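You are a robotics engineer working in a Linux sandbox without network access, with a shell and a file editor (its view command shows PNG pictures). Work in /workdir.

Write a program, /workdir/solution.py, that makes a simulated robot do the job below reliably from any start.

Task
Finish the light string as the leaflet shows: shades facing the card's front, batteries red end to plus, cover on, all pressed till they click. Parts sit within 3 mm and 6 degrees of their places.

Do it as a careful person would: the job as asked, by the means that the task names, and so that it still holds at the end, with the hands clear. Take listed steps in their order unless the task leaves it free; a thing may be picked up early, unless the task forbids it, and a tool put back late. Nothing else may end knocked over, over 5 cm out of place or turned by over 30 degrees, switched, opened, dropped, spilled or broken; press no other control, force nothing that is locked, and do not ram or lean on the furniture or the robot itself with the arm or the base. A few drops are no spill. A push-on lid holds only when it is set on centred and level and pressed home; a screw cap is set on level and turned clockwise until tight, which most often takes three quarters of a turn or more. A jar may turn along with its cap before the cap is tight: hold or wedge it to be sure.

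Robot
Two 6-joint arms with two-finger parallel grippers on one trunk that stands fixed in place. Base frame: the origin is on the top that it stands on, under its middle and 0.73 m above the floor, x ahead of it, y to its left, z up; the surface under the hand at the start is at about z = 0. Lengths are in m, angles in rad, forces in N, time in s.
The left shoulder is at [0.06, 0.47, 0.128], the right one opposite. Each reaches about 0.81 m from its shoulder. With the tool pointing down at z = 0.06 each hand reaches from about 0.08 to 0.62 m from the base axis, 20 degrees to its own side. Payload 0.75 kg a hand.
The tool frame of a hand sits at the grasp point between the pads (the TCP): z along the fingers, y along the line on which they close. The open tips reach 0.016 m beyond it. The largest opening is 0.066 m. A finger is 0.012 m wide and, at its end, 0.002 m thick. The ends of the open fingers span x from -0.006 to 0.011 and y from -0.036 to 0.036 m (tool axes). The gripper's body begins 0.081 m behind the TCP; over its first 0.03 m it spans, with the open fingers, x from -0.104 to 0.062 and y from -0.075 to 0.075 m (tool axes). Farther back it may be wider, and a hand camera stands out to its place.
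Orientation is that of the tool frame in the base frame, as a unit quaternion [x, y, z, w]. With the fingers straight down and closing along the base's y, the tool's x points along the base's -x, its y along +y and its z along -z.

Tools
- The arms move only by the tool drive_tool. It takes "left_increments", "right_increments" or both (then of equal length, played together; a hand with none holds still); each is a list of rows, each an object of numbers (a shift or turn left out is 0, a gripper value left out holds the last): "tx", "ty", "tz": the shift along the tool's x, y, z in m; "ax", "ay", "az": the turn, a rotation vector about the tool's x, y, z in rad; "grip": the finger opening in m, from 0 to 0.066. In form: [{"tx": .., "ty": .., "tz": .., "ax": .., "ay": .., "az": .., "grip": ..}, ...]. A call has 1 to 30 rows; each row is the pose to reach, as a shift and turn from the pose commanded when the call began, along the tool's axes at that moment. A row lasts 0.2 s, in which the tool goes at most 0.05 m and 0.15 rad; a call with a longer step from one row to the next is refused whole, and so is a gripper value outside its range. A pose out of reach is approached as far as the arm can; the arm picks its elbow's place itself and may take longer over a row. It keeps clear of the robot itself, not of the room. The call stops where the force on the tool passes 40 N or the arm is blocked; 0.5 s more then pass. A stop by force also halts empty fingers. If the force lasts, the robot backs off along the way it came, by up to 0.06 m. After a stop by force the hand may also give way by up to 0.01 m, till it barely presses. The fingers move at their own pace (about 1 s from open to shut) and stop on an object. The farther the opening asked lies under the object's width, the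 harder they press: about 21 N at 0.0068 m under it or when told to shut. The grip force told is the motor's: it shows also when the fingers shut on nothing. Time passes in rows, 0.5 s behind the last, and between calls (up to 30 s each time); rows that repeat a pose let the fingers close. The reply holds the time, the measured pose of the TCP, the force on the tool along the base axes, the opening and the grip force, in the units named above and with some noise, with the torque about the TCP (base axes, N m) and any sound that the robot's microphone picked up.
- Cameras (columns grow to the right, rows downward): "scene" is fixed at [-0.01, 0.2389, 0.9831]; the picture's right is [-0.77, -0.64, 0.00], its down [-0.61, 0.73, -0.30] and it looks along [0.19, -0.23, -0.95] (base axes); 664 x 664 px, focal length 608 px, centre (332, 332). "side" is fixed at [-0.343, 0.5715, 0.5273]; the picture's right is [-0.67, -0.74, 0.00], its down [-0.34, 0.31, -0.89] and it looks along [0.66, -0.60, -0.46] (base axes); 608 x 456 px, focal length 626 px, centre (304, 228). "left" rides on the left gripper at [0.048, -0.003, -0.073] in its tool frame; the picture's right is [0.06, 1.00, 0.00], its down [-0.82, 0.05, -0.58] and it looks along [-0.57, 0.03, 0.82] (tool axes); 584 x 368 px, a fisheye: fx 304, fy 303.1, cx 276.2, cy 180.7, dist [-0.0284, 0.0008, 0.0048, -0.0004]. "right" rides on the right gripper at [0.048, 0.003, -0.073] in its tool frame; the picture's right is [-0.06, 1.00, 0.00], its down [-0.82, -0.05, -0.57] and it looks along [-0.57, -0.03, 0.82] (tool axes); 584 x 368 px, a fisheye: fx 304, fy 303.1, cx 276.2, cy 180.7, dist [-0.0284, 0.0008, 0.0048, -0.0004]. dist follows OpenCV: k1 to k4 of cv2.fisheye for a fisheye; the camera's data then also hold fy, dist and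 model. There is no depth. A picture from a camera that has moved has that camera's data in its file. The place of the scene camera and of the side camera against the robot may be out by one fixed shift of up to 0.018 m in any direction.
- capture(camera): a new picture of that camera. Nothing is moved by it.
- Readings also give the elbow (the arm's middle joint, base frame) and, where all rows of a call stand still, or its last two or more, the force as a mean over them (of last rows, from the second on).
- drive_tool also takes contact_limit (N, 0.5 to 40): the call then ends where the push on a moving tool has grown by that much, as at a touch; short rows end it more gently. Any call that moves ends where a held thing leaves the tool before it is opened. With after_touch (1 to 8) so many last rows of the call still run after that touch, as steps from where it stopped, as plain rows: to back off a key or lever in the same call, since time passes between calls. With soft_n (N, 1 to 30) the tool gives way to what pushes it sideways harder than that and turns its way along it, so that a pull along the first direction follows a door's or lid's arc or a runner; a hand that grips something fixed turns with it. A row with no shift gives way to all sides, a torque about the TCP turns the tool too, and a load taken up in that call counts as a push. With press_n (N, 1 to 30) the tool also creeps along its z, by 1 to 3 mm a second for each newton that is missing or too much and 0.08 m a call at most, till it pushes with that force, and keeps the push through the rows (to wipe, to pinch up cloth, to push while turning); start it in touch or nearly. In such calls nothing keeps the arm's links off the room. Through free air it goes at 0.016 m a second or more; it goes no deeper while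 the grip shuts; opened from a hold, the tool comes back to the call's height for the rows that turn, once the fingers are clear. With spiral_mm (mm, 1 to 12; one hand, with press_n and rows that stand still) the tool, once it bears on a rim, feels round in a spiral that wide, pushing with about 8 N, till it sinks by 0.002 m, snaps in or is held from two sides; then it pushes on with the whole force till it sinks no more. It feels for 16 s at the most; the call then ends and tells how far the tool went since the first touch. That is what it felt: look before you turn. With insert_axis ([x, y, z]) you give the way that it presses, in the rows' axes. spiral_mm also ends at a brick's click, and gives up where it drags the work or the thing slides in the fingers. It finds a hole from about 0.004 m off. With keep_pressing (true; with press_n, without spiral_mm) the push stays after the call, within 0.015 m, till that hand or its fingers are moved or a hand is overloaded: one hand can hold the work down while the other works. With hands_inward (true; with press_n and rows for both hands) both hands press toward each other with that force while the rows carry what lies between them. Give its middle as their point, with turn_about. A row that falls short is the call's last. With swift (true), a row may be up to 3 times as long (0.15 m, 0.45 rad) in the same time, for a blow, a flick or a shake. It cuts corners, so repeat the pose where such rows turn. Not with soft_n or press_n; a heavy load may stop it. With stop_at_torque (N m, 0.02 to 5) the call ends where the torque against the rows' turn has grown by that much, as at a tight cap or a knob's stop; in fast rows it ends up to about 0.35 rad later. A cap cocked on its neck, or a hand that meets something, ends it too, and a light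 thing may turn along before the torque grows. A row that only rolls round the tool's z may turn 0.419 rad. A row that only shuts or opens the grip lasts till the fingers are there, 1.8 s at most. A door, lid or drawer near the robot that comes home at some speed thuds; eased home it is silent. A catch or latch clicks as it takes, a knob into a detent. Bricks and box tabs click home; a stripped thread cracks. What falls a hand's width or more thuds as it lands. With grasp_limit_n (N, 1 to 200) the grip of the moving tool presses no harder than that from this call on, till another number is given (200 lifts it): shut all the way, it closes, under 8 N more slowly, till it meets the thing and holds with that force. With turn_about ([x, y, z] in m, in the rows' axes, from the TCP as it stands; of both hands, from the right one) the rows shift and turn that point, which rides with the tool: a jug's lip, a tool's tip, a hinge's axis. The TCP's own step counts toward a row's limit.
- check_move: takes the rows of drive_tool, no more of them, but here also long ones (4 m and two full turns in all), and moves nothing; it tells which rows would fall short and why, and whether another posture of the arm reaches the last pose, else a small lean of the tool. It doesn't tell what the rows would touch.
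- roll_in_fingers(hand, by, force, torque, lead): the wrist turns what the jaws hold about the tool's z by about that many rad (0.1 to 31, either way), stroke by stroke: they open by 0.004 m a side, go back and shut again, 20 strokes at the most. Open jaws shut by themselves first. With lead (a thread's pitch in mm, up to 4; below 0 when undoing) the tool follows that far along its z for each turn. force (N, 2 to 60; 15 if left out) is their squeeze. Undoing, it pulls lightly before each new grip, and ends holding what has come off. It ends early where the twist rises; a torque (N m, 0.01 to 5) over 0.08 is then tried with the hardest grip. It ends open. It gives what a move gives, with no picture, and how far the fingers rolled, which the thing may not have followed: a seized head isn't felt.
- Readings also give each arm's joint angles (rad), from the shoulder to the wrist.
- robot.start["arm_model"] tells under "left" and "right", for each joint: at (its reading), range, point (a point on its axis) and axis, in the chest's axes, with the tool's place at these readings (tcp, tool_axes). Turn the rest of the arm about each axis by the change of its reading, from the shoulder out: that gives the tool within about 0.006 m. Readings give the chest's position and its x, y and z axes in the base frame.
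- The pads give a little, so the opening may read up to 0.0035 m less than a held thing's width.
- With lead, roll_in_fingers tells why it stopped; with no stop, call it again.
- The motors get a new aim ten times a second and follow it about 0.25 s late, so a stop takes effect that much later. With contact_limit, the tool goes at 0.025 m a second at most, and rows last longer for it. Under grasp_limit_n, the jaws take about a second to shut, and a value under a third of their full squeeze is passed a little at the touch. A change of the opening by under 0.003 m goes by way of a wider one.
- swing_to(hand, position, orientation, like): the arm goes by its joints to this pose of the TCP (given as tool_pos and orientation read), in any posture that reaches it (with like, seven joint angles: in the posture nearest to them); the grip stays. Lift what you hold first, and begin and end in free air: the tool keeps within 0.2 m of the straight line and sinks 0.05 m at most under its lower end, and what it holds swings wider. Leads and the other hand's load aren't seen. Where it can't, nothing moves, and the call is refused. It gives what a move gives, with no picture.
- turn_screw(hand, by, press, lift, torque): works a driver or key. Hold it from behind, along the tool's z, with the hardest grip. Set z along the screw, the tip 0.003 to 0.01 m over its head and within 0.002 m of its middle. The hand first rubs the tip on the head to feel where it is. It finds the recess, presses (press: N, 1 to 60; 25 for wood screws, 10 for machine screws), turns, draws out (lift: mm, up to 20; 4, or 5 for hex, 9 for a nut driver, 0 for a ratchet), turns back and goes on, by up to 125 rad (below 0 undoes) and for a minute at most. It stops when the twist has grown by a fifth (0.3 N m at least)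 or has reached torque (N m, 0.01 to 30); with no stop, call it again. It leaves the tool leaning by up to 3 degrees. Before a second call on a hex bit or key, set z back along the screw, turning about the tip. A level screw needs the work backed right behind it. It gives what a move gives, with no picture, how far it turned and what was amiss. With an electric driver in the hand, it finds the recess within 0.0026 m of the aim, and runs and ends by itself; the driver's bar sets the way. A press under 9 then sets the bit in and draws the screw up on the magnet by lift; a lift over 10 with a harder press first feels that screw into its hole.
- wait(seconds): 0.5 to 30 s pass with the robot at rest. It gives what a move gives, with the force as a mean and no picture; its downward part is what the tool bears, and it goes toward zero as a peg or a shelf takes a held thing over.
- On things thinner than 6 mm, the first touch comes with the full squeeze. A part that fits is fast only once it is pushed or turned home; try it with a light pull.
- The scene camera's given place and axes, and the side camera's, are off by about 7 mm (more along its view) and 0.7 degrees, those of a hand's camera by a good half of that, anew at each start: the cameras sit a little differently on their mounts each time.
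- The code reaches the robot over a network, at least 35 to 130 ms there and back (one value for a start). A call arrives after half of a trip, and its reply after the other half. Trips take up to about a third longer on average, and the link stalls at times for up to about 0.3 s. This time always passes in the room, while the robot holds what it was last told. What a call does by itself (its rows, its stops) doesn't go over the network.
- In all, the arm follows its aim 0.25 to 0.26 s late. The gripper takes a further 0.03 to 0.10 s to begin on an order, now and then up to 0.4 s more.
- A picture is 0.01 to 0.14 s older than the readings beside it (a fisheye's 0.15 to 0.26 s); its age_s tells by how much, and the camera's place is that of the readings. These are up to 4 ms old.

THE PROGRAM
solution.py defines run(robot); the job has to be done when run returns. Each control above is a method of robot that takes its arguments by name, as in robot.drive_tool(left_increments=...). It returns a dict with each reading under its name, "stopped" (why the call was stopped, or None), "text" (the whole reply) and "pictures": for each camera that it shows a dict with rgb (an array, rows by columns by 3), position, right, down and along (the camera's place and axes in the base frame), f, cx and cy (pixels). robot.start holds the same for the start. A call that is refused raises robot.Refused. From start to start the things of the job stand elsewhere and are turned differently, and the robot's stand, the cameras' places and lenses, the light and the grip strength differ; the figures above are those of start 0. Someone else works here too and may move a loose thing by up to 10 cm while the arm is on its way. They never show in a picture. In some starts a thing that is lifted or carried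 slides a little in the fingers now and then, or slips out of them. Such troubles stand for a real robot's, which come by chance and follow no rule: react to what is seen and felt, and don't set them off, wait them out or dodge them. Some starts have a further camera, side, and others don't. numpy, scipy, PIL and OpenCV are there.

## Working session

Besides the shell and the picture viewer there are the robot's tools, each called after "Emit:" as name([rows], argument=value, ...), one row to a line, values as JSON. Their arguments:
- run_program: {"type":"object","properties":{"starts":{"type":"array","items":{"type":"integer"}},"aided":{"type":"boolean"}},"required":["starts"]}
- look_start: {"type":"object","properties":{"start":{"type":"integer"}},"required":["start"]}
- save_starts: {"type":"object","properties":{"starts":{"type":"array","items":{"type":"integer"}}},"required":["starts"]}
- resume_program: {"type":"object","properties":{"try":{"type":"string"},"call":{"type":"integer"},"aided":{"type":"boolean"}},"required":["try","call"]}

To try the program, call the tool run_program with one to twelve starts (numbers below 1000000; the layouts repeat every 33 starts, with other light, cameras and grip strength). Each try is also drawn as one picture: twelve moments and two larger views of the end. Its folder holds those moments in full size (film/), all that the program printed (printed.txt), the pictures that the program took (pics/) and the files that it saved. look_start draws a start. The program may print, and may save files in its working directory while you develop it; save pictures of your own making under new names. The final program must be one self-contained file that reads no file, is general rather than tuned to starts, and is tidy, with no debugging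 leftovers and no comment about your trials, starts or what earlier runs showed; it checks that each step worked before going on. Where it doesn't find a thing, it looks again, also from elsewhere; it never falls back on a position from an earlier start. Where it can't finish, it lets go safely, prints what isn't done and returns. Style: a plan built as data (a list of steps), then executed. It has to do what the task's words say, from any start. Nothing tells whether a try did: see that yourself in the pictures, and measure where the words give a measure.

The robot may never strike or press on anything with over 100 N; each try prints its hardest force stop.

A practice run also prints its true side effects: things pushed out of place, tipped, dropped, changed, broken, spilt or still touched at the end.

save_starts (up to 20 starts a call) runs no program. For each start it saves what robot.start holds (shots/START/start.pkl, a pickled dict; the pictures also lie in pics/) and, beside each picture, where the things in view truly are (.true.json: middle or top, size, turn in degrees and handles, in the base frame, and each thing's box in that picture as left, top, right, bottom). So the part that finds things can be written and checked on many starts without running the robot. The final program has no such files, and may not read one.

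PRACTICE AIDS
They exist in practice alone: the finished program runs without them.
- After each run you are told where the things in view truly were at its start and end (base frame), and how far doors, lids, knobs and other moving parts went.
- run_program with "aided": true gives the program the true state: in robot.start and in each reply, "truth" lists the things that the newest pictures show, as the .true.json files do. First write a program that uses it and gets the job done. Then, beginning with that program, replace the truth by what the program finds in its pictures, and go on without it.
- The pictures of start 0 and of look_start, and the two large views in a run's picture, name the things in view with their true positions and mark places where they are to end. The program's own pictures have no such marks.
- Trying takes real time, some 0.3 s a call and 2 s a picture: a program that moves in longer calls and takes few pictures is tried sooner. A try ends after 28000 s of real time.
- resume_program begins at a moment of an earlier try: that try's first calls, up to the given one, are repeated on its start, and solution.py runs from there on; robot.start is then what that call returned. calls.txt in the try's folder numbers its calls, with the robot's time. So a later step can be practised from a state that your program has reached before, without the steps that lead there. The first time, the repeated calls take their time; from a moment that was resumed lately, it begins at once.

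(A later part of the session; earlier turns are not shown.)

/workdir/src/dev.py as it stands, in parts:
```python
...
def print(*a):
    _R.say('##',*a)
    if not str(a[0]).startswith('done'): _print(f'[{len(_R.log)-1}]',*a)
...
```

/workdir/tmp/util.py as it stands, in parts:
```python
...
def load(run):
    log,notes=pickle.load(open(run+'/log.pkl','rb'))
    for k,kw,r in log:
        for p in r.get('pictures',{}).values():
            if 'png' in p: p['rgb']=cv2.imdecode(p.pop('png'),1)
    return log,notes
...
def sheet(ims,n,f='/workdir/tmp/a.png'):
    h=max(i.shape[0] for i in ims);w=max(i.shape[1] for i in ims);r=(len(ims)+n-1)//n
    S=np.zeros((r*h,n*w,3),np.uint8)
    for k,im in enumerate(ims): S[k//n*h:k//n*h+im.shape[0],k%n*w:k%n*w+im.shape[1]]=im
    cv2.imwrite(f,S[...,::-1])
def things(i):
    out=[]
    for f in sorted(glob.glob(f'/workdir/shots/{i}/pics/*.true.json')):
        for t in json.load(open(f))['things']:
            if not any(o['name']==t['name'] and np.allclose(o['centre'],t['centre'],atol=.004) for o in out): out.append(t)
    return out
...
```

```bash
cd /workdir; cat src/g_job.py
```

```text
# ---------------------------------------------------------------- the job

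CARRY = 0.072  # the height of a part's underside on its way
SLACK = 0.014  # by which the fingers are wider than a part as they go down round it
SEARCH = [(0, 0)] + [0.0014 * flat(a)[:2] for a in np.arange(4) * np.pi / 2]  # offsets to try where a part catches


class Job:
    def __init__(self, robot):
        self.robot = robot
        self.arms = [Arm(robot, name) for name in ("left", "right")]
        self.room = self.overview = None

    # moving and looking

    def travel(self, arm, pose, grip=None, then=None):
        """Takes one hand to a pose by a clear way, and from there straight on to another; the other hand stands aside."""
        for other in self.arms:
            if other is not arm:
                self.park(other)
        self.move(arm, pose, grip, then)

    def move(self, arm, pose, grip=None, then=None):
        goal = arm.joints_for(pose)
        path = None if goal is None else self.room.route(arm, goal, max(arm.width, grip or 0))
        if path is None:
            raise Trouble(f"the {arm.name} hand has no clear way to {np.round(pose.p, 3)}")
        last = None if then is None else arm.joints_for(then)
        arm.follow(path + ([] if last is None else (arm.path(goal, last, 0.02) or [])[1:]), grip)

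    def park(self, arm):
        aside = hanging([0.33, arm.shoulder[1], 0.2])
        if np.linalg.norm(arm.true().p - aside.p) < 0.03:
            return
        if self.room:
            self.move(arm, aside, None if arm.load else OPEN)
        else:
            arm.go(aside, OPEN, pace=0.035)

    def nearest(self, point):
        return sorted(self.arms, key=lambda arm: np.linalg.norm(arm.foot - point))

    def sight(self, arm):
        """Takes a picture with a hand; measures its load, and corrects its place by the card if that shows."""
        view = arm.look()
        if arm.load:
            self.measure_load(arm, view)
        for part in self.room.fitted:
            view.hide(part.pose @ part.kind.cloud)
        first, card = not arm.sightings, self.room.card
        if first:
            seen, scale = match_card(view, card, 0.06, np.radians(np.arange(-12, 13, 3)), (0.8, 0.9, 1, 1.1, 1.2))
            view.pose = card @ seen.inv() @ view.pose
            view.pose.p = card.p + (view.pose.p - card.p) / scale
        pose, count, info = track_card(view, card, np.repeat([0.04, 0.015] if first else [0.01, 0.004], 3), (10, 5, 3, 2))
        if count > (100 if first else 25):
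            tool = pose @ arm.lens.inv()
            lever = np.eye(6)
            lever[3:, :3] = np.cross(np.eye(3), pose.p - tool.p).T
            arm.learn(view.read, view.q, tool, lever.T @ info @ lever / 0.3 ** 2)
        view.pose, view.clear = arm.true(view.read, view.q) @ arm.lens, arm.finger_mask(view)
        return view

    def measure_load(self, arm, view):
        """Finds how the held part sits in the fingers, and hides it in the view."""
        kind, world = arm.load.kind, view.pose
        view.pose = arm.lens
        pose, share = fit_outline(view, kind, arm.load.pose, [0.01, 0.03, 0.01, 0.003, 0.001, 0.003], (16, 8, 4, 2, 2))
        if arm.width < 0.004 or share < 0.35:
            raise Trouble(f"the {kind.name} is not in the fingers as it should be")
        if kind.face and arm.load.turned:
            turned, shown = find_face(view, kind, pose)
            pose = turned if shown > 0.3 else pose
        arm.load.pose = pose
        view.hide(pose @ kind.cloud)
        view.pose = world

    def viewpoints(self, arm, point, preference):
        """Poses from which a hand looks at a point on the table; preference gives the cost of each hand yaw."""
        options = product(np.radians(np.arange(-180, 180, 15)), ((0.07, 0.10, 0), (0.04, 0.10, 0.7), (0.0, 0.12, 1.5), (0.12, 0.10, 1.6)))
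        for yaw, (back, height, _) in sorted(options, key=lambda option: preference(option[0]) + option[1][2]):
            tool = hanging(point * [1, 1, 0] - back * flat(yaw) + height * UP, yaw)
            if self.room.allows(arm, tool, margin=0.014):
                yield tool

    def look_at(self, arm, point, preference):
        for tool in islice(self.viewpoints(arm, point, preference), 6):
            goal = arm.joints_for(tool)
            if self.room.route(arm, goal, OPEN):
                self.travel(arm, tool, OPEN)
                return self.sight(arm)
        raise Trouble(f"the {arm.name} hand cannot look at {np.round(point, 3)}")

    # finding things

    def fixed_view(self, camera, card):
        """A picture of a fixed camera whose pose is corrected by the card, and the card's pose; or None."""
        view = View(self.robot.capture(camera=camera)["pictures"][camera])
        seen, _ = match_card(view, card or upright([0.25, 0, CARD_TOP]), 0.15, np.radians(np.arange(-21, 22, 3)))
        pose, count, _ = track_card(view, seen, [0.012] * 3 + [0.015] * 3, (6, 4, 2, 2))
        if count < 80:
            return None
        seen = view.pose @ pose.inv() @ seen
        card = card or upright([*seen.p[:2], CARD_TOP], seen.yaw)
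        view.pose = card @ seen.inv() @ view.pose
        return view, card

    def survey(self):
        """Finds the card, the leaflet and the parts, and has each hand take its bearings from the card."""
        for arm in self.arms:
            self.park(arm)
        for camera in (name for name in ("scene", "side") if name in self.robot.start["pictures"]):
            found = self.fixed_view(camera, None)
            if found:
                break
        else:
            raise Trouble("the card is not in view")
        self.overview, card = found
        self.camera = camera
        self.room = Room(card, match_leaflet(self.overview, card)[0])
        self.room.take_stock(self.overview, card.p, 0.5)
        for arm in self.arms[::-1]:
            side = np.sign(arm.shoulder[1])
            found = arm.find_fingers(View(self.robot.start["pictures"][arm.name])) or arm.find_fingers(arm.look())
            for place in ([-0.07, 0.17 * side, 0.14], [-0.04, 0.12 * side, 0.10]):
                self.travel(arm, hanging(card @ place), OPEN)
                found = found or arm.find_fingers(arm.look())
                self.sight(arm)
            if not (found and arm.sightings):
                raise Trouble(f"the {arm.name} camera does not show its fingers and the card")

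    def search(self, kind):
        """Looks over the table anew, with the fixed camera and then, if none of this kind shows, with the hands."""
        room = self.room
        for arm in self.arms:
            self.park(arm)
        view = View(self.robot.capture(camera=self.camera)["pictures"][self.camera])
        view.pose, self.overview, room.loose = self.overview.pose, view, []
        room.take_stock(view, room.card.p, 0.5)
        for x, y in product((0.12, 0.27, 0.42), (0.3, 0.12, -0.12, -0.3, -0.45)):
            if any(part.kind is kind for part in room.loose):
                return
            point = np.array([x, y, 0])
            arm = self.nearest(point)[0]
            bearing = heading(point - arm.foot)
            if any(self.viewpoints(arm, point, lambda yaw: abs(wrap(yaw - bearing)))):
                room.take_stock(self.look_at(arm, point, lambda yaw: abs(wrap(yaw - bearing))), point, 0.12)

    def choose(self, kind, arm):
        """The loose part of this kind that is handiest for an arm."""
        if not any(part.kind is kind for part in self.room.loose):
            self.search(kind)
        needed = kind.count - sum(part.kind is kind for part in self.room.fitted)
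        parts = sorted((part for part in self.room.loose if part.kind is kind), key=lambda part: -part.score)[:needed]
        if not parts:
            raise Trouble(f"no loose {kind.name} is to be seen")
        return min(parts, key=lambda part: np.linalg.norm(part.pose.p - arm.foot))

    def locate(self, view, part):
        """Measures a loose part's pose in a view, also if it lies some way off. Returns whether it is there."""
        kind, expected = part.kind, part.pose
        others = [other.pose.p for other in self.room.loose if other is not part and other.kind is kind and other.score > 0.6]
        guesses = [seen.pose for seen in self.room.sightings(view, kind, expected.p, 0.13, 0.2)
                   if all(np.linalg.norm(seen.pose.p - p) > 0.02 for p in others)]
        guesses.sort(key=lambda guess: np.linalg.norm(guess.p - expected.p))
        for guess in [expected] * part.studied + guesses[:3]:
            yaws = [guess.yaw + turn_ for turn_ in kind.lookalikes] if kind.lookalikes else [expected.yaw]
            pose, share = max((fit_outline(view, kind, upright([*guess.p[:2], expected.p[2]], yaw),
                                           [0.003, 0.003, 0.1, 0.01, 0.01, 0.002], (16, 8, 4, 2, 2)) for yaw in yaws),
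                              key=lambda fit: fit[1])
            if share > 0.5:
                moved = np.linalg.norm((pose.p - expected.p)[:2]) > 0.01
                part.pose, part.score = upright(pose.p, pose.yaw), 2.0
                part.studied, part.turned = True, (part.turned and not moved) or not kind.face
                return True
        return False

    def study(self, arm, part):
        """Looks at a loose part, from several sides if its face is turned away. Returns whether it is there."""
        tried, hint = [], None

        def cost(yaw):
            if hint is not None:
                return 2 * abs(wrap(yaw - hint))
            fresh = min([abs(wrap(yaw - before)) for before in tried] + [2.0])
            return 0.3 * abs(wrap(yaw - arm.true().yaw)) - 2 * fresh

        for _ in range(5):
            view = self.look_at(arm, part.pose.p, cost)
            tried.append(arm.true().yaw)
            if not self.locate(view, part):
                return False
            if part.turned:
                break
            pose, shown = find_face(view, part.kind, part.pose)
            hint = pose.yaw if shown > 0.06 and hint is None else None
            if shown > 0.4:
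                part.pose, part.turned = pose, True
                break
        return True

    def give_up(self, part):
        """Looks over the table again for a part that isn't where it was seen; a place that misleads twice is left."""
        doubted, part.score = part.score < 0.6, 0
        self.search(part.kind)
        for other in self.room.loose:
            if other.kind is part.kind and np.linalg.norm(other.pose.p - part.pose.p) < 0.015:
                other.score = 0.5
                if doubted:
                    self.room.loose.remove(other)
                    self.room.mistaken.append(other)
                break

    # taking parts

    def grasps(self, arm, part, for_fitting):
        """Clear grips on a loose part, the best first: its pose as one of its like poses, the grip, the opening."""
        kind = part.kind
        poses = [part.pose @ upright([0, 0, 0], a) for a in np.arange(0, 6.28, kind.period or np.pi / 12)]
        if for_fitting:
            options = product(poses, kind.leeway if part.turned else (), (0,))
        else:
            options = product(poses, kind.grips, np.radians([0, 15, -15, 25, -25, 35, -35]))
        for pose, yaw, pitch in sorted(options, key=lambda o: 4 * abs(o[1]) * for_fitting + 8 * abs(o[2])
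                                       + 0.3 * abs(wrap(o[0].yaw + kind.side + o[1]))):
            grasp, opening = kind.grasp(yaw, pitch), kind.width(yaw) + SLACK
            tool = pose @ grasp
            if (self.room.allows(arm, tool, opening, 0.004, but=part) and (tool @ hand_points(opening))[:, 2].min() > 0.003
                    and self.room.allows(arm, tool.shifted(UP * 0.045), margin=0.004, but=part)
                    and self.room.allows(arm, tool.shifted(UP * (CARRY - pose.p[2])))):
                yield pose, grasp, opening

    def pick(self, arm, part, pose, grasp, opening):
        """Takes a part up, after a last look at it. Returns False, with the hand raised, if it isn't as expected."""
        raised = (pose @ grasp).shifted(UP * (CARRY - pose.p[2]))
        self.travel(arm, raised, OPEN, then=(pose @ grasp).shifted(UP * 0.045))
        part.pose = pose
        there = self.locate(self.sight(arm), part)
        off = part.pose.minus(pose)
        part.pose = upright(part.pose.p, pose.yaw + wrap(off[2], part.kind.period or 1e-6))
        if not there or np.linalg.norm(off[3:5]) > 0.01 or abs(wrap(part.pose.yaw - pose.yaw)) > 0.25:
            part.studied = there
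            arm.go(raised)
            return False
        tool = part.pose @ grasp
        arm.go(tool.shifted(UP * 0.04), opening, tolerance=0.0015)
        arm.go(tool, pace=0.015, tolerance=0.001)
        arm.grip(0)
        if abs(arm.width - (opening - SLACK)) > 0.006:
            arm.grip(opening)
            arm.go(raised)
            part.studied = False
            return False
        self.room.loose.remove(part)
        part.pose, arm.load = grasp.inv(), part
        arm.go(tool.shifted(UP * (CARRY - pose.p[2])), pace=0.02)
        return True

    def free_places(self, arm, fitter):
        """Places on the bare table where an arm can set its load down so that the fitter can grip it for fitting."""
        room, part = self.room, arm.load
        points, colour, seen = self.overview.from_above([0.2, 0, 0], 0.36, 0.01)
        reach = np.linalg.norm(part.kind.extent[:2]) if part.kind.lookalikes else part.kind.extent[0]
        bare = cv2.distanceTransform((is_white(colour) & seen).astype(np.uint8), cv2.DIST_L2, 3) * 0.01 > reach + 0.01
        points, bare = points[::2, ::2].reshape(-1, 3), bare[::2, ::2].ravel()
        gap = np.min([room.gaps(points, solid) for solid in room.solids(arm)] + [room.bounds(points)], 0) - reach
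        far = np.max([np.linalg.norm(points - a.foot, axis=1) for a in (arm, fitter)], 0)
        cost = 0.3 * ~bare + 3 * (0.04 - gap).clip(0) + abs(far - 0.3) + 0.3 * np.linalg.norm(points - arm.true().p, axis=1)
        usable = np.flatnonzero((gap > 0.015) & (far < 0.58) & (points[:, 0] > 0.07))
        for i in usable[cost[usable].argsort()][:60]:
            for yaw in np.radians([0, 45, -45, 90, -90, 135, -135, 180]):
                place = upright(points[i], yaw)
                tool = place @ part.pose.inv()
                if (room.allows(arm, tool, arm.width + SLACK) and room.allows(arm, tool.shifted(UP * CARRY))
                        and any(self.grasps(fitter, Part(part.kind, place, turned=True), True))):
                    yield place

    def set_down(self, arm, fitter):
        """Puts the load on the table, within the fitter's reach."""
        part = arm.load
        place = next(self.free_places(arm, fitter), None)
        if place is None:
            raise Trouble(f"there is no free place for the {part.kind.name}")
        tool = place @ part.pose.inv()
        self.travel(arm, tool.shifted(UP * CARRY), then=tool.shifted(UP * 0.04))
        self.sight(arm)
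        tool = place @ part.pose.inv()
        arm.go(tool.shifted(UP * 0.014), pace=0.015)
        arm.lower(tool, TOUCH, step=0.003)
        self.let_go(arm, self.room.loose)

    def let_go(self, arm, among, opening=None):
        """Opens the fingers where they are and lifts them clear; the part joins a list."""
        part, tool = arm.load, arm.true()
        arm.ease()
        arm.grip(min(opening or arm.width + SLACK, OPEN))
        arm.load, part.pose = None, tool @ part.pose
        part.pose = upright(part.pose.p, part.pose.yaw)
        among.append(part)
        arm.go(tool.shifted(UP * (CARRY - part.pose.p[2])), pace=0.02)
        return part

    def fetch(self, kind, seat):
        """Gets a part into a hand that reaches the seat, with the grip for fitting it. Returns that arm."""
        tool = (seat @ kind.grasp()).shifted(UP * (CARRY - seat.p[2]))
        able = [arm for arm in self.nearest(seat.p) if self.room.allows(arm, tool, margin=0.004, bounds_only=True)]
        if not able:
            raise Trouble("neither hand reaches the place")
        for _ in range(8):
            part = self.choose(kind, able[0])
            near = self.nearest(part.pose.p)[0]
            if not (part.studied and part.turned) and not self.study(near, part):
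                self.give_up(part)
                continue
            choices = ((arm, direct, grasp) for direct, arms in ((True, able), (False, self.nearest(part.pose.p)))
                       for arm in arms for grasp in self.grasps(arm, part, direct))
            arm, direct, grasp = next(choices, (None, None, None))
            if arm is None:
                raise Trouble(f"the {kind.name} cannot be gripped where it is")
            if self.pick(arm, part, *grasp):
                if direct:
                    return arm
                self.set_down(arm, able[0])
        raise Trouble(f"the {kind.name} could not be taken up")

    # fitting parts

    def set_on(self, arm, seat, way):
        """Lowers the load onto its seat, trying a little to each side if it catches, and lets go of it there."""
        part = arm.load
        ahead = np.array(way.survey) + UP * (CARRY - seat.p[2])
        first = (seat @ part.pose.inv()).shifted(ahead)
        self.travel(arm, first if self.room.allows(arm, first, arm.width, bounds_only=True)
                    else first.shifted(-np.array(way.survey)))
        self.sight(arm)
        over = (seat @ part.pose.inv()).shifted(UP * (CARRY - seat.p[2]))
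        arm.go(over)
        for offset in SEARCH:
            arm.go((seat @ part.pose.inv()).shifted(UP * (way.hover + 0.004)), pace=0.015, tolerance=0.001)
            self.sight(arm)
            goal = seat.shifted(np.r_[offset, 0]) @ part.pose.inv()
            arm.go(goal.shifted(UP * way.hover), tolerance=0.0005)
            part.clicked, left = arm.lower(goal, way.force, way.entered)
            if part.clicked or left < way.entered:
                return self.let_go(arm, self.room.fitted, way.opening)
            arm.ease()
        raise Trouble(f"the {part.kind.name} does not go onto its place")

    def press(self, arm, part, seat, force):
        """Presses on a part's top with the shut fingertips until it clicks."""
        top = seat.p + UP * part.kind.extent[2]
        goal = hanging(top, seat.yaw + part.kind.side)
        goal = goal.shifted(-goal.R @ [PAD_X, 0, TIP_Z])
        self.travel(arm, goal.shifted(UP * 0.05), 0.004)
        arm.go(goal.shifted(UP * 0.02), tolerance=0.001)
        self.sight(arm)
        arm.go(goal.shifted(UP * 0.014), tolerance=0.0007)
        clicked, _ = arm.lower(goal, force)
        part.clicked |= clicked
        arm.ease()
        arm.go(goal.shifted(UP * 0.05))

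    def adjust(self, arm, part, seat, force):
        """Grips a shade on its bulb, turns it to the front, and presses it if it hasn't clicked."""
        grasp = part.kind.grasp(np.clip(wrap(seat.yaw - part.pose.yaw) / 2, -0.5, 0.5))
        tool = upright([*seat.p[:2], part.pose.p[2]], part.pose.yaw) @ grasp
        self.travel(arm, tool.shifted(UP * (CARRY - seat.p[2])), OPEN, then=tool.shifted(UP * 0.045))
        self.sight(arm)
        arm.go(tool.shifted(UP * 0.04), part.kind.width(0) + SLACK, tolerance=0.001)
        arm.go(tool, pace=0.015, tolerance=0.0007)
        arm.grip(0)
        self.room.fitted.remove(part)
        part.pose, arm.load = grasp.inv(), part
        self.sight(arm)
        goal = seat @ part.pose.inv()
        arm.go(Pose(turn(UP * wrap(goal.yaw - arm.true().yaw)) @ arm.true().R, arm.true().p), touching=True)
        if not part.clicked:
            part.clicked, _ = arm.lower(arm.true().shifted(-UP * 0.004), force)
        self.let_go(arm, self.room.fitted)

    def inspect(self, arm, part, seat):
        """Measures how a part lies at its seat. Returns its turn and shift from there."""
        kind = part.kind
        view = self.look_at(arm, seat.p, lambda yaw: 2 * abs(wrap(yaw - seat.yaw - kind.side)))
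        pose, share = fit_outline(view, kind, seat, [0.02, 0.02, 0.05, 0.002, 0.002, 0.004], (12, 6, 3, 2, 2))
        if kind.face:
            pose, shown = find_face(view, kind, pose)
            pose = pose if shown > 0.2 else pose @ upright([0, 0, 0], 1.0)
        if share < 0.4:
            self.room.fitted.remove(part)
            raise Trouble(f"the {kind.name} is not on its place")
        part.pose = upright(pose.p, pose.yaw if kind.period else seat.yaw)
        return part.pose.minus(seat)

    def fit(self, kind, place, way):
        """Fits one part at a place on the card, and sees that it sits there."""
        seat = self.room.card @ upright(place)
        part = next((part for part in self.room.fitted
                     if part.kind is kind and np.linalg.norm((part.pose.p - seat.p)[:2]) < 0.012), None)
        arm = self.nearest(seat.p)[0]
        if part is None:
            arm = self.fetch(kind, seat)
            part = self.set_on(arm, seat, way)
        for _ in range(3):
            if way.push and not part.clicked:
                self.press(arm, part, seat, way.push)
            off = self.inspect(arm, part, seat)
            home = off[5] < (0.004 if part.clicked else 0.001) and np.linalg.norm(off[3:5]) < 0.004
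            if home and abs(off[2]) < np.radians(3.5):
                part.pose = seat
                return
            if not way.push:
                self.adjust(arm, part, seat, way.force)
        raise Trouble(f"the {kind.name} does not sit right")

    # after trouble, and at the end

    def recover(self):
        """Lifts the hands, and sets down what they hold."""
        for arm in self.arms:
            arm.ease()
            if arm.load and arm.width < 0.004:
                arm.load = None
            if not arm.load and arm.width < OPEN - 0.02 and arm.true().p[2] < 0.07:
                arm.grip(arm.width + 0.008)
            tool = arm.true()
            if tool.p[2] < 0.085:
                arm.go(tool.shifted(UP * (0.095 - tool.p[2])), pace=0.015)
            if arm.load:
                self.set_down(arm, arm)

    def stand_clear(self):
        for arm in self.arms:
            self.park(arm)
```

View /workdir/start0/pics/000_scene.png

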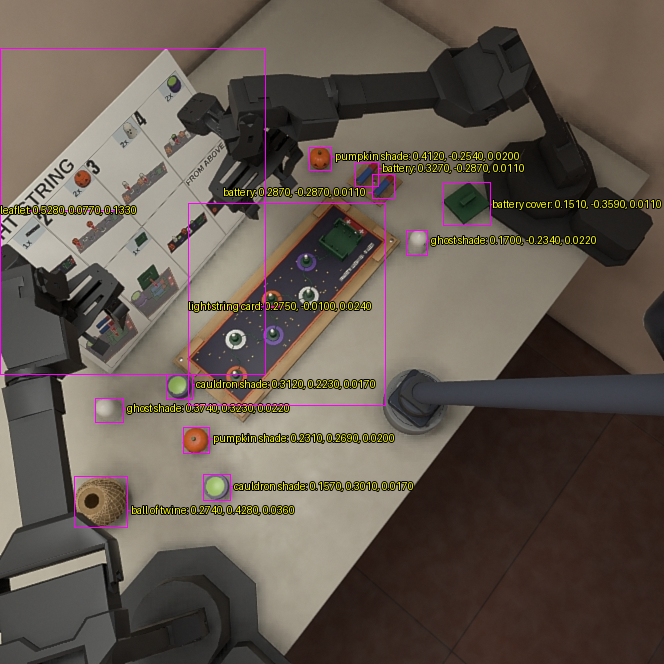

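```bash
cd /workdir; cat tmp/sub.py tmp/plan.py; ls runs exp tmp shots | head -150
```

```text
def sub(p,*pairs):
    p='/workdir/src/'+p;s=open(p).read()
    for a,b in zip(pairs[::2],pairs[1::2]):
        assert a in s,(p,a);s=s.replace(a,b)
    open(p,'w').write(s)
exec(open('/workdir/tmp/util.py').read())
import time
K={'pumpkin shade':PUMPKIN,'ghost shade':GHOST,'cauldron shade':CAULDRON,'battery':BATTERY,'battery cover':COVER}
for i in range(33):
    if not named(i,'card'): continue
    t0=time.time()
    st=start(i);job=Job(Fake(st));c=named(i,'card')[0]['centre'];card=upright([c[0],c[1],CARD_TOP])
    L=named(i,'leaflet')[0];f=upright(np.array(L['centre'])*[1,1,0],np.radians(L['yaw']+90))@upright([-.088,0,0])
    room=job.room=Room(card,f);job.overview=View(st['pictures']['scene'])
    for t in things(i):
        if t['name'] in K: room.loose.append(Part(K[t['name']],upright([*t['centre'][:2],.004*(t['name']=='battery')],np.radians(t['yaw']+90)),studied=True,turned=True))
    out=[]
    for name,_,(kind,place,way) in PLAN[1:]:
        seat=card@upright(place);tool=(seat@kind.grasp()).shifted(UP*(CARRY-seat.p[2]))
        able=[a for a in job.nearest(seat.p) if room.allows(a,tool,margin=.004,bounds_only=True)]
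        if not able: out.append('UNREACH');continue
        if not any(p.kind is kind for p in room.loose): out.append('-');continue
        part=job.choose(kind,able[0]);near=job.nearest(part.pose.p)[0]
        s=kind.name[:3]
        nv=len(list(islice(job.viewpoints(near,part.pose.p,lambda y:0),4)))
        if nv<4: s+=f'(views{nv})'
        ch=next(((a,d,g) for d,arms in((True,able),(False,job.nearest(part.pose.p))) for a in arms for g in job.grasps(a,part,d)),None)
        room.loose.remove(part)
        if ch is None: out.append(s+' NOGRASP');continue
        a,d,(pose,g,op)=ch
        if not d:
            a.load=Part(kind,g.inv());pl=next(job.free_places(a,able[0]),None)
            s+=f':{a.name[0]}>{able[0].name[0]} pitch{np.degrees(np.arccos(-g.R[2,2])):.0f} '+('NOPLACE' if pl is None else f'{pl.p[:2]}');a.load=None
        room.fitted.append(Part(kind,seat));out.append(s)
    print(i,card.p[:2],' | '.join(out),'%.0fs'%(time.time()-t0))
exp:
cm.py
common.py
cur.py
e1.py
e2.py
e3.py
none.py

runs:
004_start0
005_start0
005_start2
006_start0
007_start0
008_start0
009_start1
010_start0
011_start1
011_start2
011_start3
011_start4
012_start4

shots:
0
1
10
11
12
13
14
15
16
17
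18
19
2
20
21
22
23
24
25
26
27
28
29
3
30
31
32
33
34
35
36
37
38
39
4
5
6
7
8
9

tmp:
a.png
b.png
ba.py
box.py
cal.py
cal2.py
cards.py
det.py
fing.py
fitarm.py
fits.py
l008.png
l012.png
mont.py
plan.py
q.py
shape.pkl
shape.py
shape2.pkl
shape2.py
sheet.py
steps.py
stiff.py
sub.py
t.py
t2.py
util.py
v6.pkl
```

```bash
cd /workdir; grep -E "locate" runs/010_start0/trace.txt | cut -c1-150 | head -30; cat tmp/util.py; cat exp/cm.py | head -40; python3 - <<'E'
import pickle
log,notes=pickle.load(open('/workdir/runs/012_start4/log.pkl','rb'))
n=0
for k,kw,r in log:
    if k=='check_move':
        n+=1
        if n in (1,2,30,50): print({a:b for a,b in r.items() if a!='pictures'})
E
```

```text
import sys; sys.path.insert(0,'/workdir')
from core import *
import pickle,json,glob
np.set_printoptions(suppress=True,linewidth=170,precision=2)
class Fake:
    class Refused(Exception): pass
    def __init__(s,st): s.start=st
def start(i): return pickle.load(open(f'/workdir/shots/{i}/start.pkl','rb'))
def pic(f):
    d=json.load(open(f[:-4]+'.json'));d['rgb']=cv2.imread(f)[...,::-1];return d
def load(run):
    log,notes=pickle.load(open(run+'/log.pkl','rb'))
    for k,kw,r in log:
        for p in r.get('pictures',{}).values():
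            if 'png' in p: p['rgb']=cv2.imdecode(p.pop('png'),1)
    return log,notes
def draw(v,pts,sc=2,col=(0,255,255),im=None,box=None):
    if im is None: im=cv2.resize(v.rgb.clip(0,255).astype(np.uint8),None,fx=sc,fy=sc,interpolation=cv2.INTER_CUBIC)
    for u in np.reshape(pts,(-1,2)):
        if np.isfinite(u).all() and abs(u).max()<3000: cv2.circle(im,tuple(((u+.5)*sc*16-8).astype(int).tolist()),14,col,-1,cv2.LINE_AA,4)
    return im
def sheet(ims,n,f='/workdir/tmp/a.png'):
    h=max(i.shape[0] for i in ims);w=max(i.shape[1] for i in ims);r=(len(ims)+n-1)//n
    S=np.zeros((r*h,n*w,3),np.uint8)
    for k,im in enumerate(ims): S[k//n*h:k//n*h+im.shape[0],k%n*w:k%n*w+im.shape[1]]=im
    cv2.imwrite(f,S[...,::-1])
def things(i):
    out=[]
    for f in sorted(glob.glob(f'/workdir/shots/{i}/pics/*.true.json')):
        for t in json.load(open(f))['things']:
            if not any(o['name']==t['name'] and np.allclose(o['centre'],t['centre'],atol=.004) for o in out): out.append(t)
    return out
def named(i,n): return [t for t in things(i) if n in t['name']]
def _run(robot):
    job=Job(robot)
    for a in job.arms: job.park(a)
    out=[]
    def test(arm,tag,p,yaw,pitch):
        lo=hanging([p[0],p[1],.02],yaw,pitch);hi=lo.shifted(UP*.14)
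        q=arm.joints_for(hi);q2=arm.joints_for(lo)
        if q is None or q2 is None: out.append((arm.name,tag,p,yaw,pitch,None,None));return
        hub=arm.joints_for(hanging(arm.foot+.33*flat(arm.sense*q[0])+UP*.16,arm.sense*q[0]));hub2=np.r_[hub[:5],q[5]]
        st=[hub]+[hub+(hub2-hub)*s for s in(.33,.67,1)]+[q]
        poses=[arm.chain(x)[0] for x in st]+[lo.shifted(UP*z) for z in(.11,.08,.06,.045,.03,.015,0)]
        r=robot.check_move(**{arm.name+'_increments':arm.rows(poses)})
        out.append((arm.name,tag,p,yaw,pitch,r['text'],{k:v for k,v in r.items() if k!='text'}))
    R=job.arms[1]
    for b in (.3,1.2):
      for r in (.12,.14,.16,.18,.20):
        for y in np.radians([0,45,90,135,170,-135,-90,-45]):
            for pitch in (0,-.45,.45):
                if b>1 and pitch: continue
                test(R,('base',b,r,y),R.foot+r*flat(np.array(b)),b+y,pitch)
    for b in (-.8,0.):
      for r in (.07,.085,.10,.12):
        for y in np.radians([0,45,90,135,170,-135,-90,-45]):
            for pitch in (0,-.45,.45):
                if b==0 and pitch: continue
                test(R,('mast',b,r,y),r*flat(np.array(b)),b+y,pitch)
    _pk.dump(out,open('cm.pkl','wb'))
{'stopped': None, 'text': "right hand would fall short: row 8, 9, 10, 11, 12 (row 8: the arm would meet the robot's body; short by 0.017 m and 0.0 rad; no clear posture reaches the last pose from here; it does with the tool turned by [-0.471, 0.244, 0.0] rad about the base axes)", 'right hand would fall short': "row 8, 9, 10, 11, 12 (row 8: the arm would meet the robot's body; short by 0.017 m and 0.0 rad; no clear posture reaches the last pose from here; it does with the tool turned by [-0.471, 0.244, 0.0] rad about the base axes)"}
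{'stopped': None, 'text': "right hand would fall short: row 8, 9, 10, 11, 12 (row 8: the arm would meet the robot's body; short by 0.016 m and 0.0 rad; another posture of the arm reaches the last pose)", 'right hand would fall short': "row 8, 9, 10, 11, 12 (row 8: the arm would meet the robot's body; short by 0.016 m and 0.0 rad; another posture of the arm reaches the last pose)"}
{'stopped': None, 'text': "right hand would fall short: row 8, 9, 10, 11, 12 (row 8: the arm would meet the robot's body; short by 0.022 m and 0.0 rad; no clear posture reaches the last pose from here)", 'right hand would fall short': "row 8, 9, 10, 11, 12 (row 8: the arm would meet the robot's body; short by 0.022 m and 0.0 rad; no clear posture reaches the last pose from here)"}
{'stopped': None, 'text': "right hand would fall short: row 10, 11, 12 (row 10: the arm would meet the robot's body; short by 0.01 m and 0.0 rad; no clear posture reaches the last pose from here; it does with the tool turned by [-0.07, 0.244, 0.0] rad about the base axes)", 'right hand would fall short': "row 10, 11, 12 (row 10: the arm would meet the robot's body; short by 0.01 m and 0.0 rad; no clear posture reaches the last pose from here; it does with the tool turned by [-0.07, 0.244, 0.0] rad about the base axes)"}
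```

```bash
cd /workdir; ls runs/010_start0 runs/011_start1; grep -E "fit .*(battery|cover)" runs/010_start0/printed.txt runs/011*/trace.txt | cut -c1-170 | head -20; python3 - <<'E'
exec(open('/workdir/tmp/util.py').read())
for i in (0,1,2,3):
    print([(t['name'],t['centre'],t.get('size'),t['yaw']) for t in things(i) if 'batt' in t['name']])
log,notes=load('runs/010_start0')
ims=[]
for n in notes:
    if n['t']=='fit' and n['kind']=='battery':
        print(n['call'],n['by'],n['pose'][1]*1000,round(n['share'],2))
        if len(ims)<2 and n['by']=='locate' and n['share']>.6 and (not ims or n['call']!=last):
            last=n['call'];ims.append(log[n['call']][2]['pictures'][n['arm']]['rgb'])
sheet(ims,2)
E
```

```text
runs/010_start0:
calls.txt
film
film.png
log.pkl
pics
printed.txt
solution.py
trace.txt

runs/011_start1:
calls.txt
film
film.png
log.pkl
pics
printed.txt
solution.py
trace.txt
runs/010_start0/printed.txt:[439] fit the front battery: the battery does not sit right
runs/010_start0/printed.txt:[447] fit the front battery: the battery does not sit right
runs/010_start0/printed.txt:[455] fit the front battery: the battery does not sit right
runs/010_start0/printed.txt:[463] fit the front battery: the battery does not sit right
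runs/010_start0/printed.txt:[466] NOT DONE: fit the front battery
runs/010_start0/printed.txt:[466] NOT DONE: fit the cover
runs/011_start1/trace.txt:[265] ## NOT DONE: fit the rear battery
runs/011_start1/trace.txt:[265] ## NOT DONE: fit the front battery
runs/011_start1/trace.txt:[265] ## NOT DONE: fit the cover
runs/011_start2/trace.txt:[301] ## NOT DONE: fit the rear battery
runs/011_start2/trace.txt:[301] ## NOT DONE: fit the front battery
runs/011_start2/trace.txt:[301] ## NOT DONE: fit the cover
runs/011_start3/trace.txt:[352] ## NOT DONE: fit the rear battery
runs/011_start3/trace.txt:[352] ## NOT DONE: fit the front battery
runs/011_start3/trace.txt:[352] ## NOT DONE: fit the cover
runs/011_start4/trace.txt:[154] ## NOT DONE: fit the rear battery
runs/011_start4/trace.txt:[154] ## NOT DONE: fit the front battery
runs/011_start4/trace.txt:[154] ## NOT DONE: fit the cover
[('battery', [0.287, -0.287, 0.011], [0.05, 0.014, 0.014], -90.0), ('battery', [0.327, -0.287, 0.011], [0.05, 0.014, 0.014], -90.0), ('battery cover', [0.151, -0.359, 0.011], [0.063, 0.059, 0.021], -103.0)]
[('battery', [0.287, -0.237, 0.011], [0.05, 0.014, 0.014], -90.0), ('battery', [0.327, -0.237, 0.011], [0.05, 0.014, 0.014], -90.0), ('battery cover', [0.177, -0.312, 0.011], [0.063, 0.059, 0.021], -90.0)]
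[('battery', [0.287, -0.287, 0.011], [0.05, 0.014, 0.014], -90.0), ('battery', [0.326, -0.282, 0.011], [0.05, 0.014, 0.014], -90.0), ('battery cover', [0.17, -0.382, 0.011], [0.063, 0.059, 0.021], -90.0)]
[('battery', [0.287, -0.287, 0.011], [0.05, 0.014, 0.014], -90.0), ('battery', [0.327, -0.287, 0.011], [0.05, 0.014, 0.014], -90.0), ('battery cover', [0.197, -0.444, 0.011], [0.063, 0.059, 0.021], -177.0)]
330 <genexpr> [ 301.8  -278.69    2.55] 0.94
332 <genexpr> [ 298.2  -281.26    4.96] 0.76
340 measure_load [ 1.91 -0.4  17.34] 0.72
344 measure_load [ 2.09 -0.27 17.07] 0.85
383 inspect [ 301.45 -136.43   13.98] 0.66
385 <genexpr> [ 338.18 -277.87    0.02] 0.72
387 <genexpr> [ 337.76 -277.7     0.51] 0.8
394 measure_load [ 3.09 -0.33 17.37] 0.72
397 measure_load [ 3.34 -0.33 16.98] 0.82
435 inspect [ 271.53 -136.88   12.31] 0.62
437 inspect [ 271.51 -136.89   12.33] 0.65
439 inspect [ 271.57 -137.1    12.28] 0.65
443 inspect [ 271.53 -136.8    12.37] 0.65
445 inspect [ 271.42 -136.97   12.14] 0.64
447 inspect [ 271.61 -136.74   12.58] 0.65
451 inspect [ 271.5  -136.83   12.28] 0.65
453 inspect [ 271.47 -136.77   12.4 ] 0.64
455 inspect [ 271.53 -136.66   12.63] 0.62
459 inspect [ 271.62 -136.8    12.41] 0.65
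461 inspect [ 271.53 -136.81   12.55] 0.64
463 inspect [ 271.45 -136.85   12.41] 0.64Traceback (most recent call last):
  File "<stdin>", line 11, in <module>
  File "<string>", line 23, in sheet
ValueError: max() iterable argument is empty
```

View /workdir/tmp/a.png

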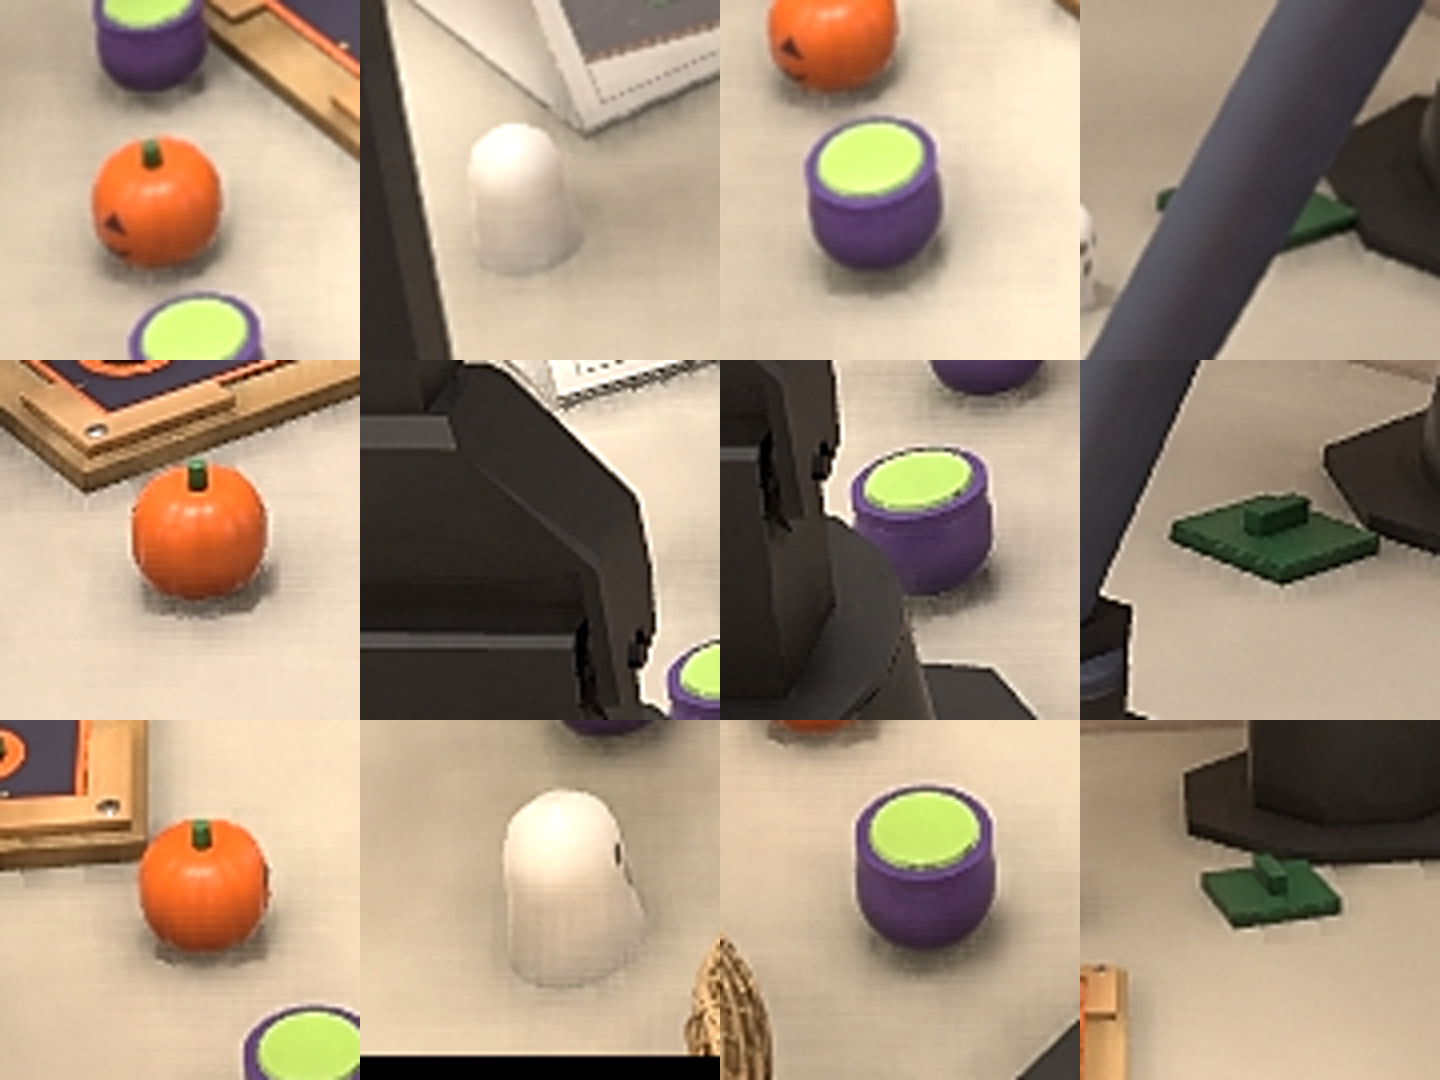

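```bash
cd /workdir; rm -f tmp/a.png; python3 - <<'E'
exec(open('/workdir/tmp/util.py').read())
log,notes=load('runs/010_start0')
sheet([log[c][2]['pictures']['right']['rgb'] for c in (330,332,385,435)],2)
E
```

```text
(no output)
```

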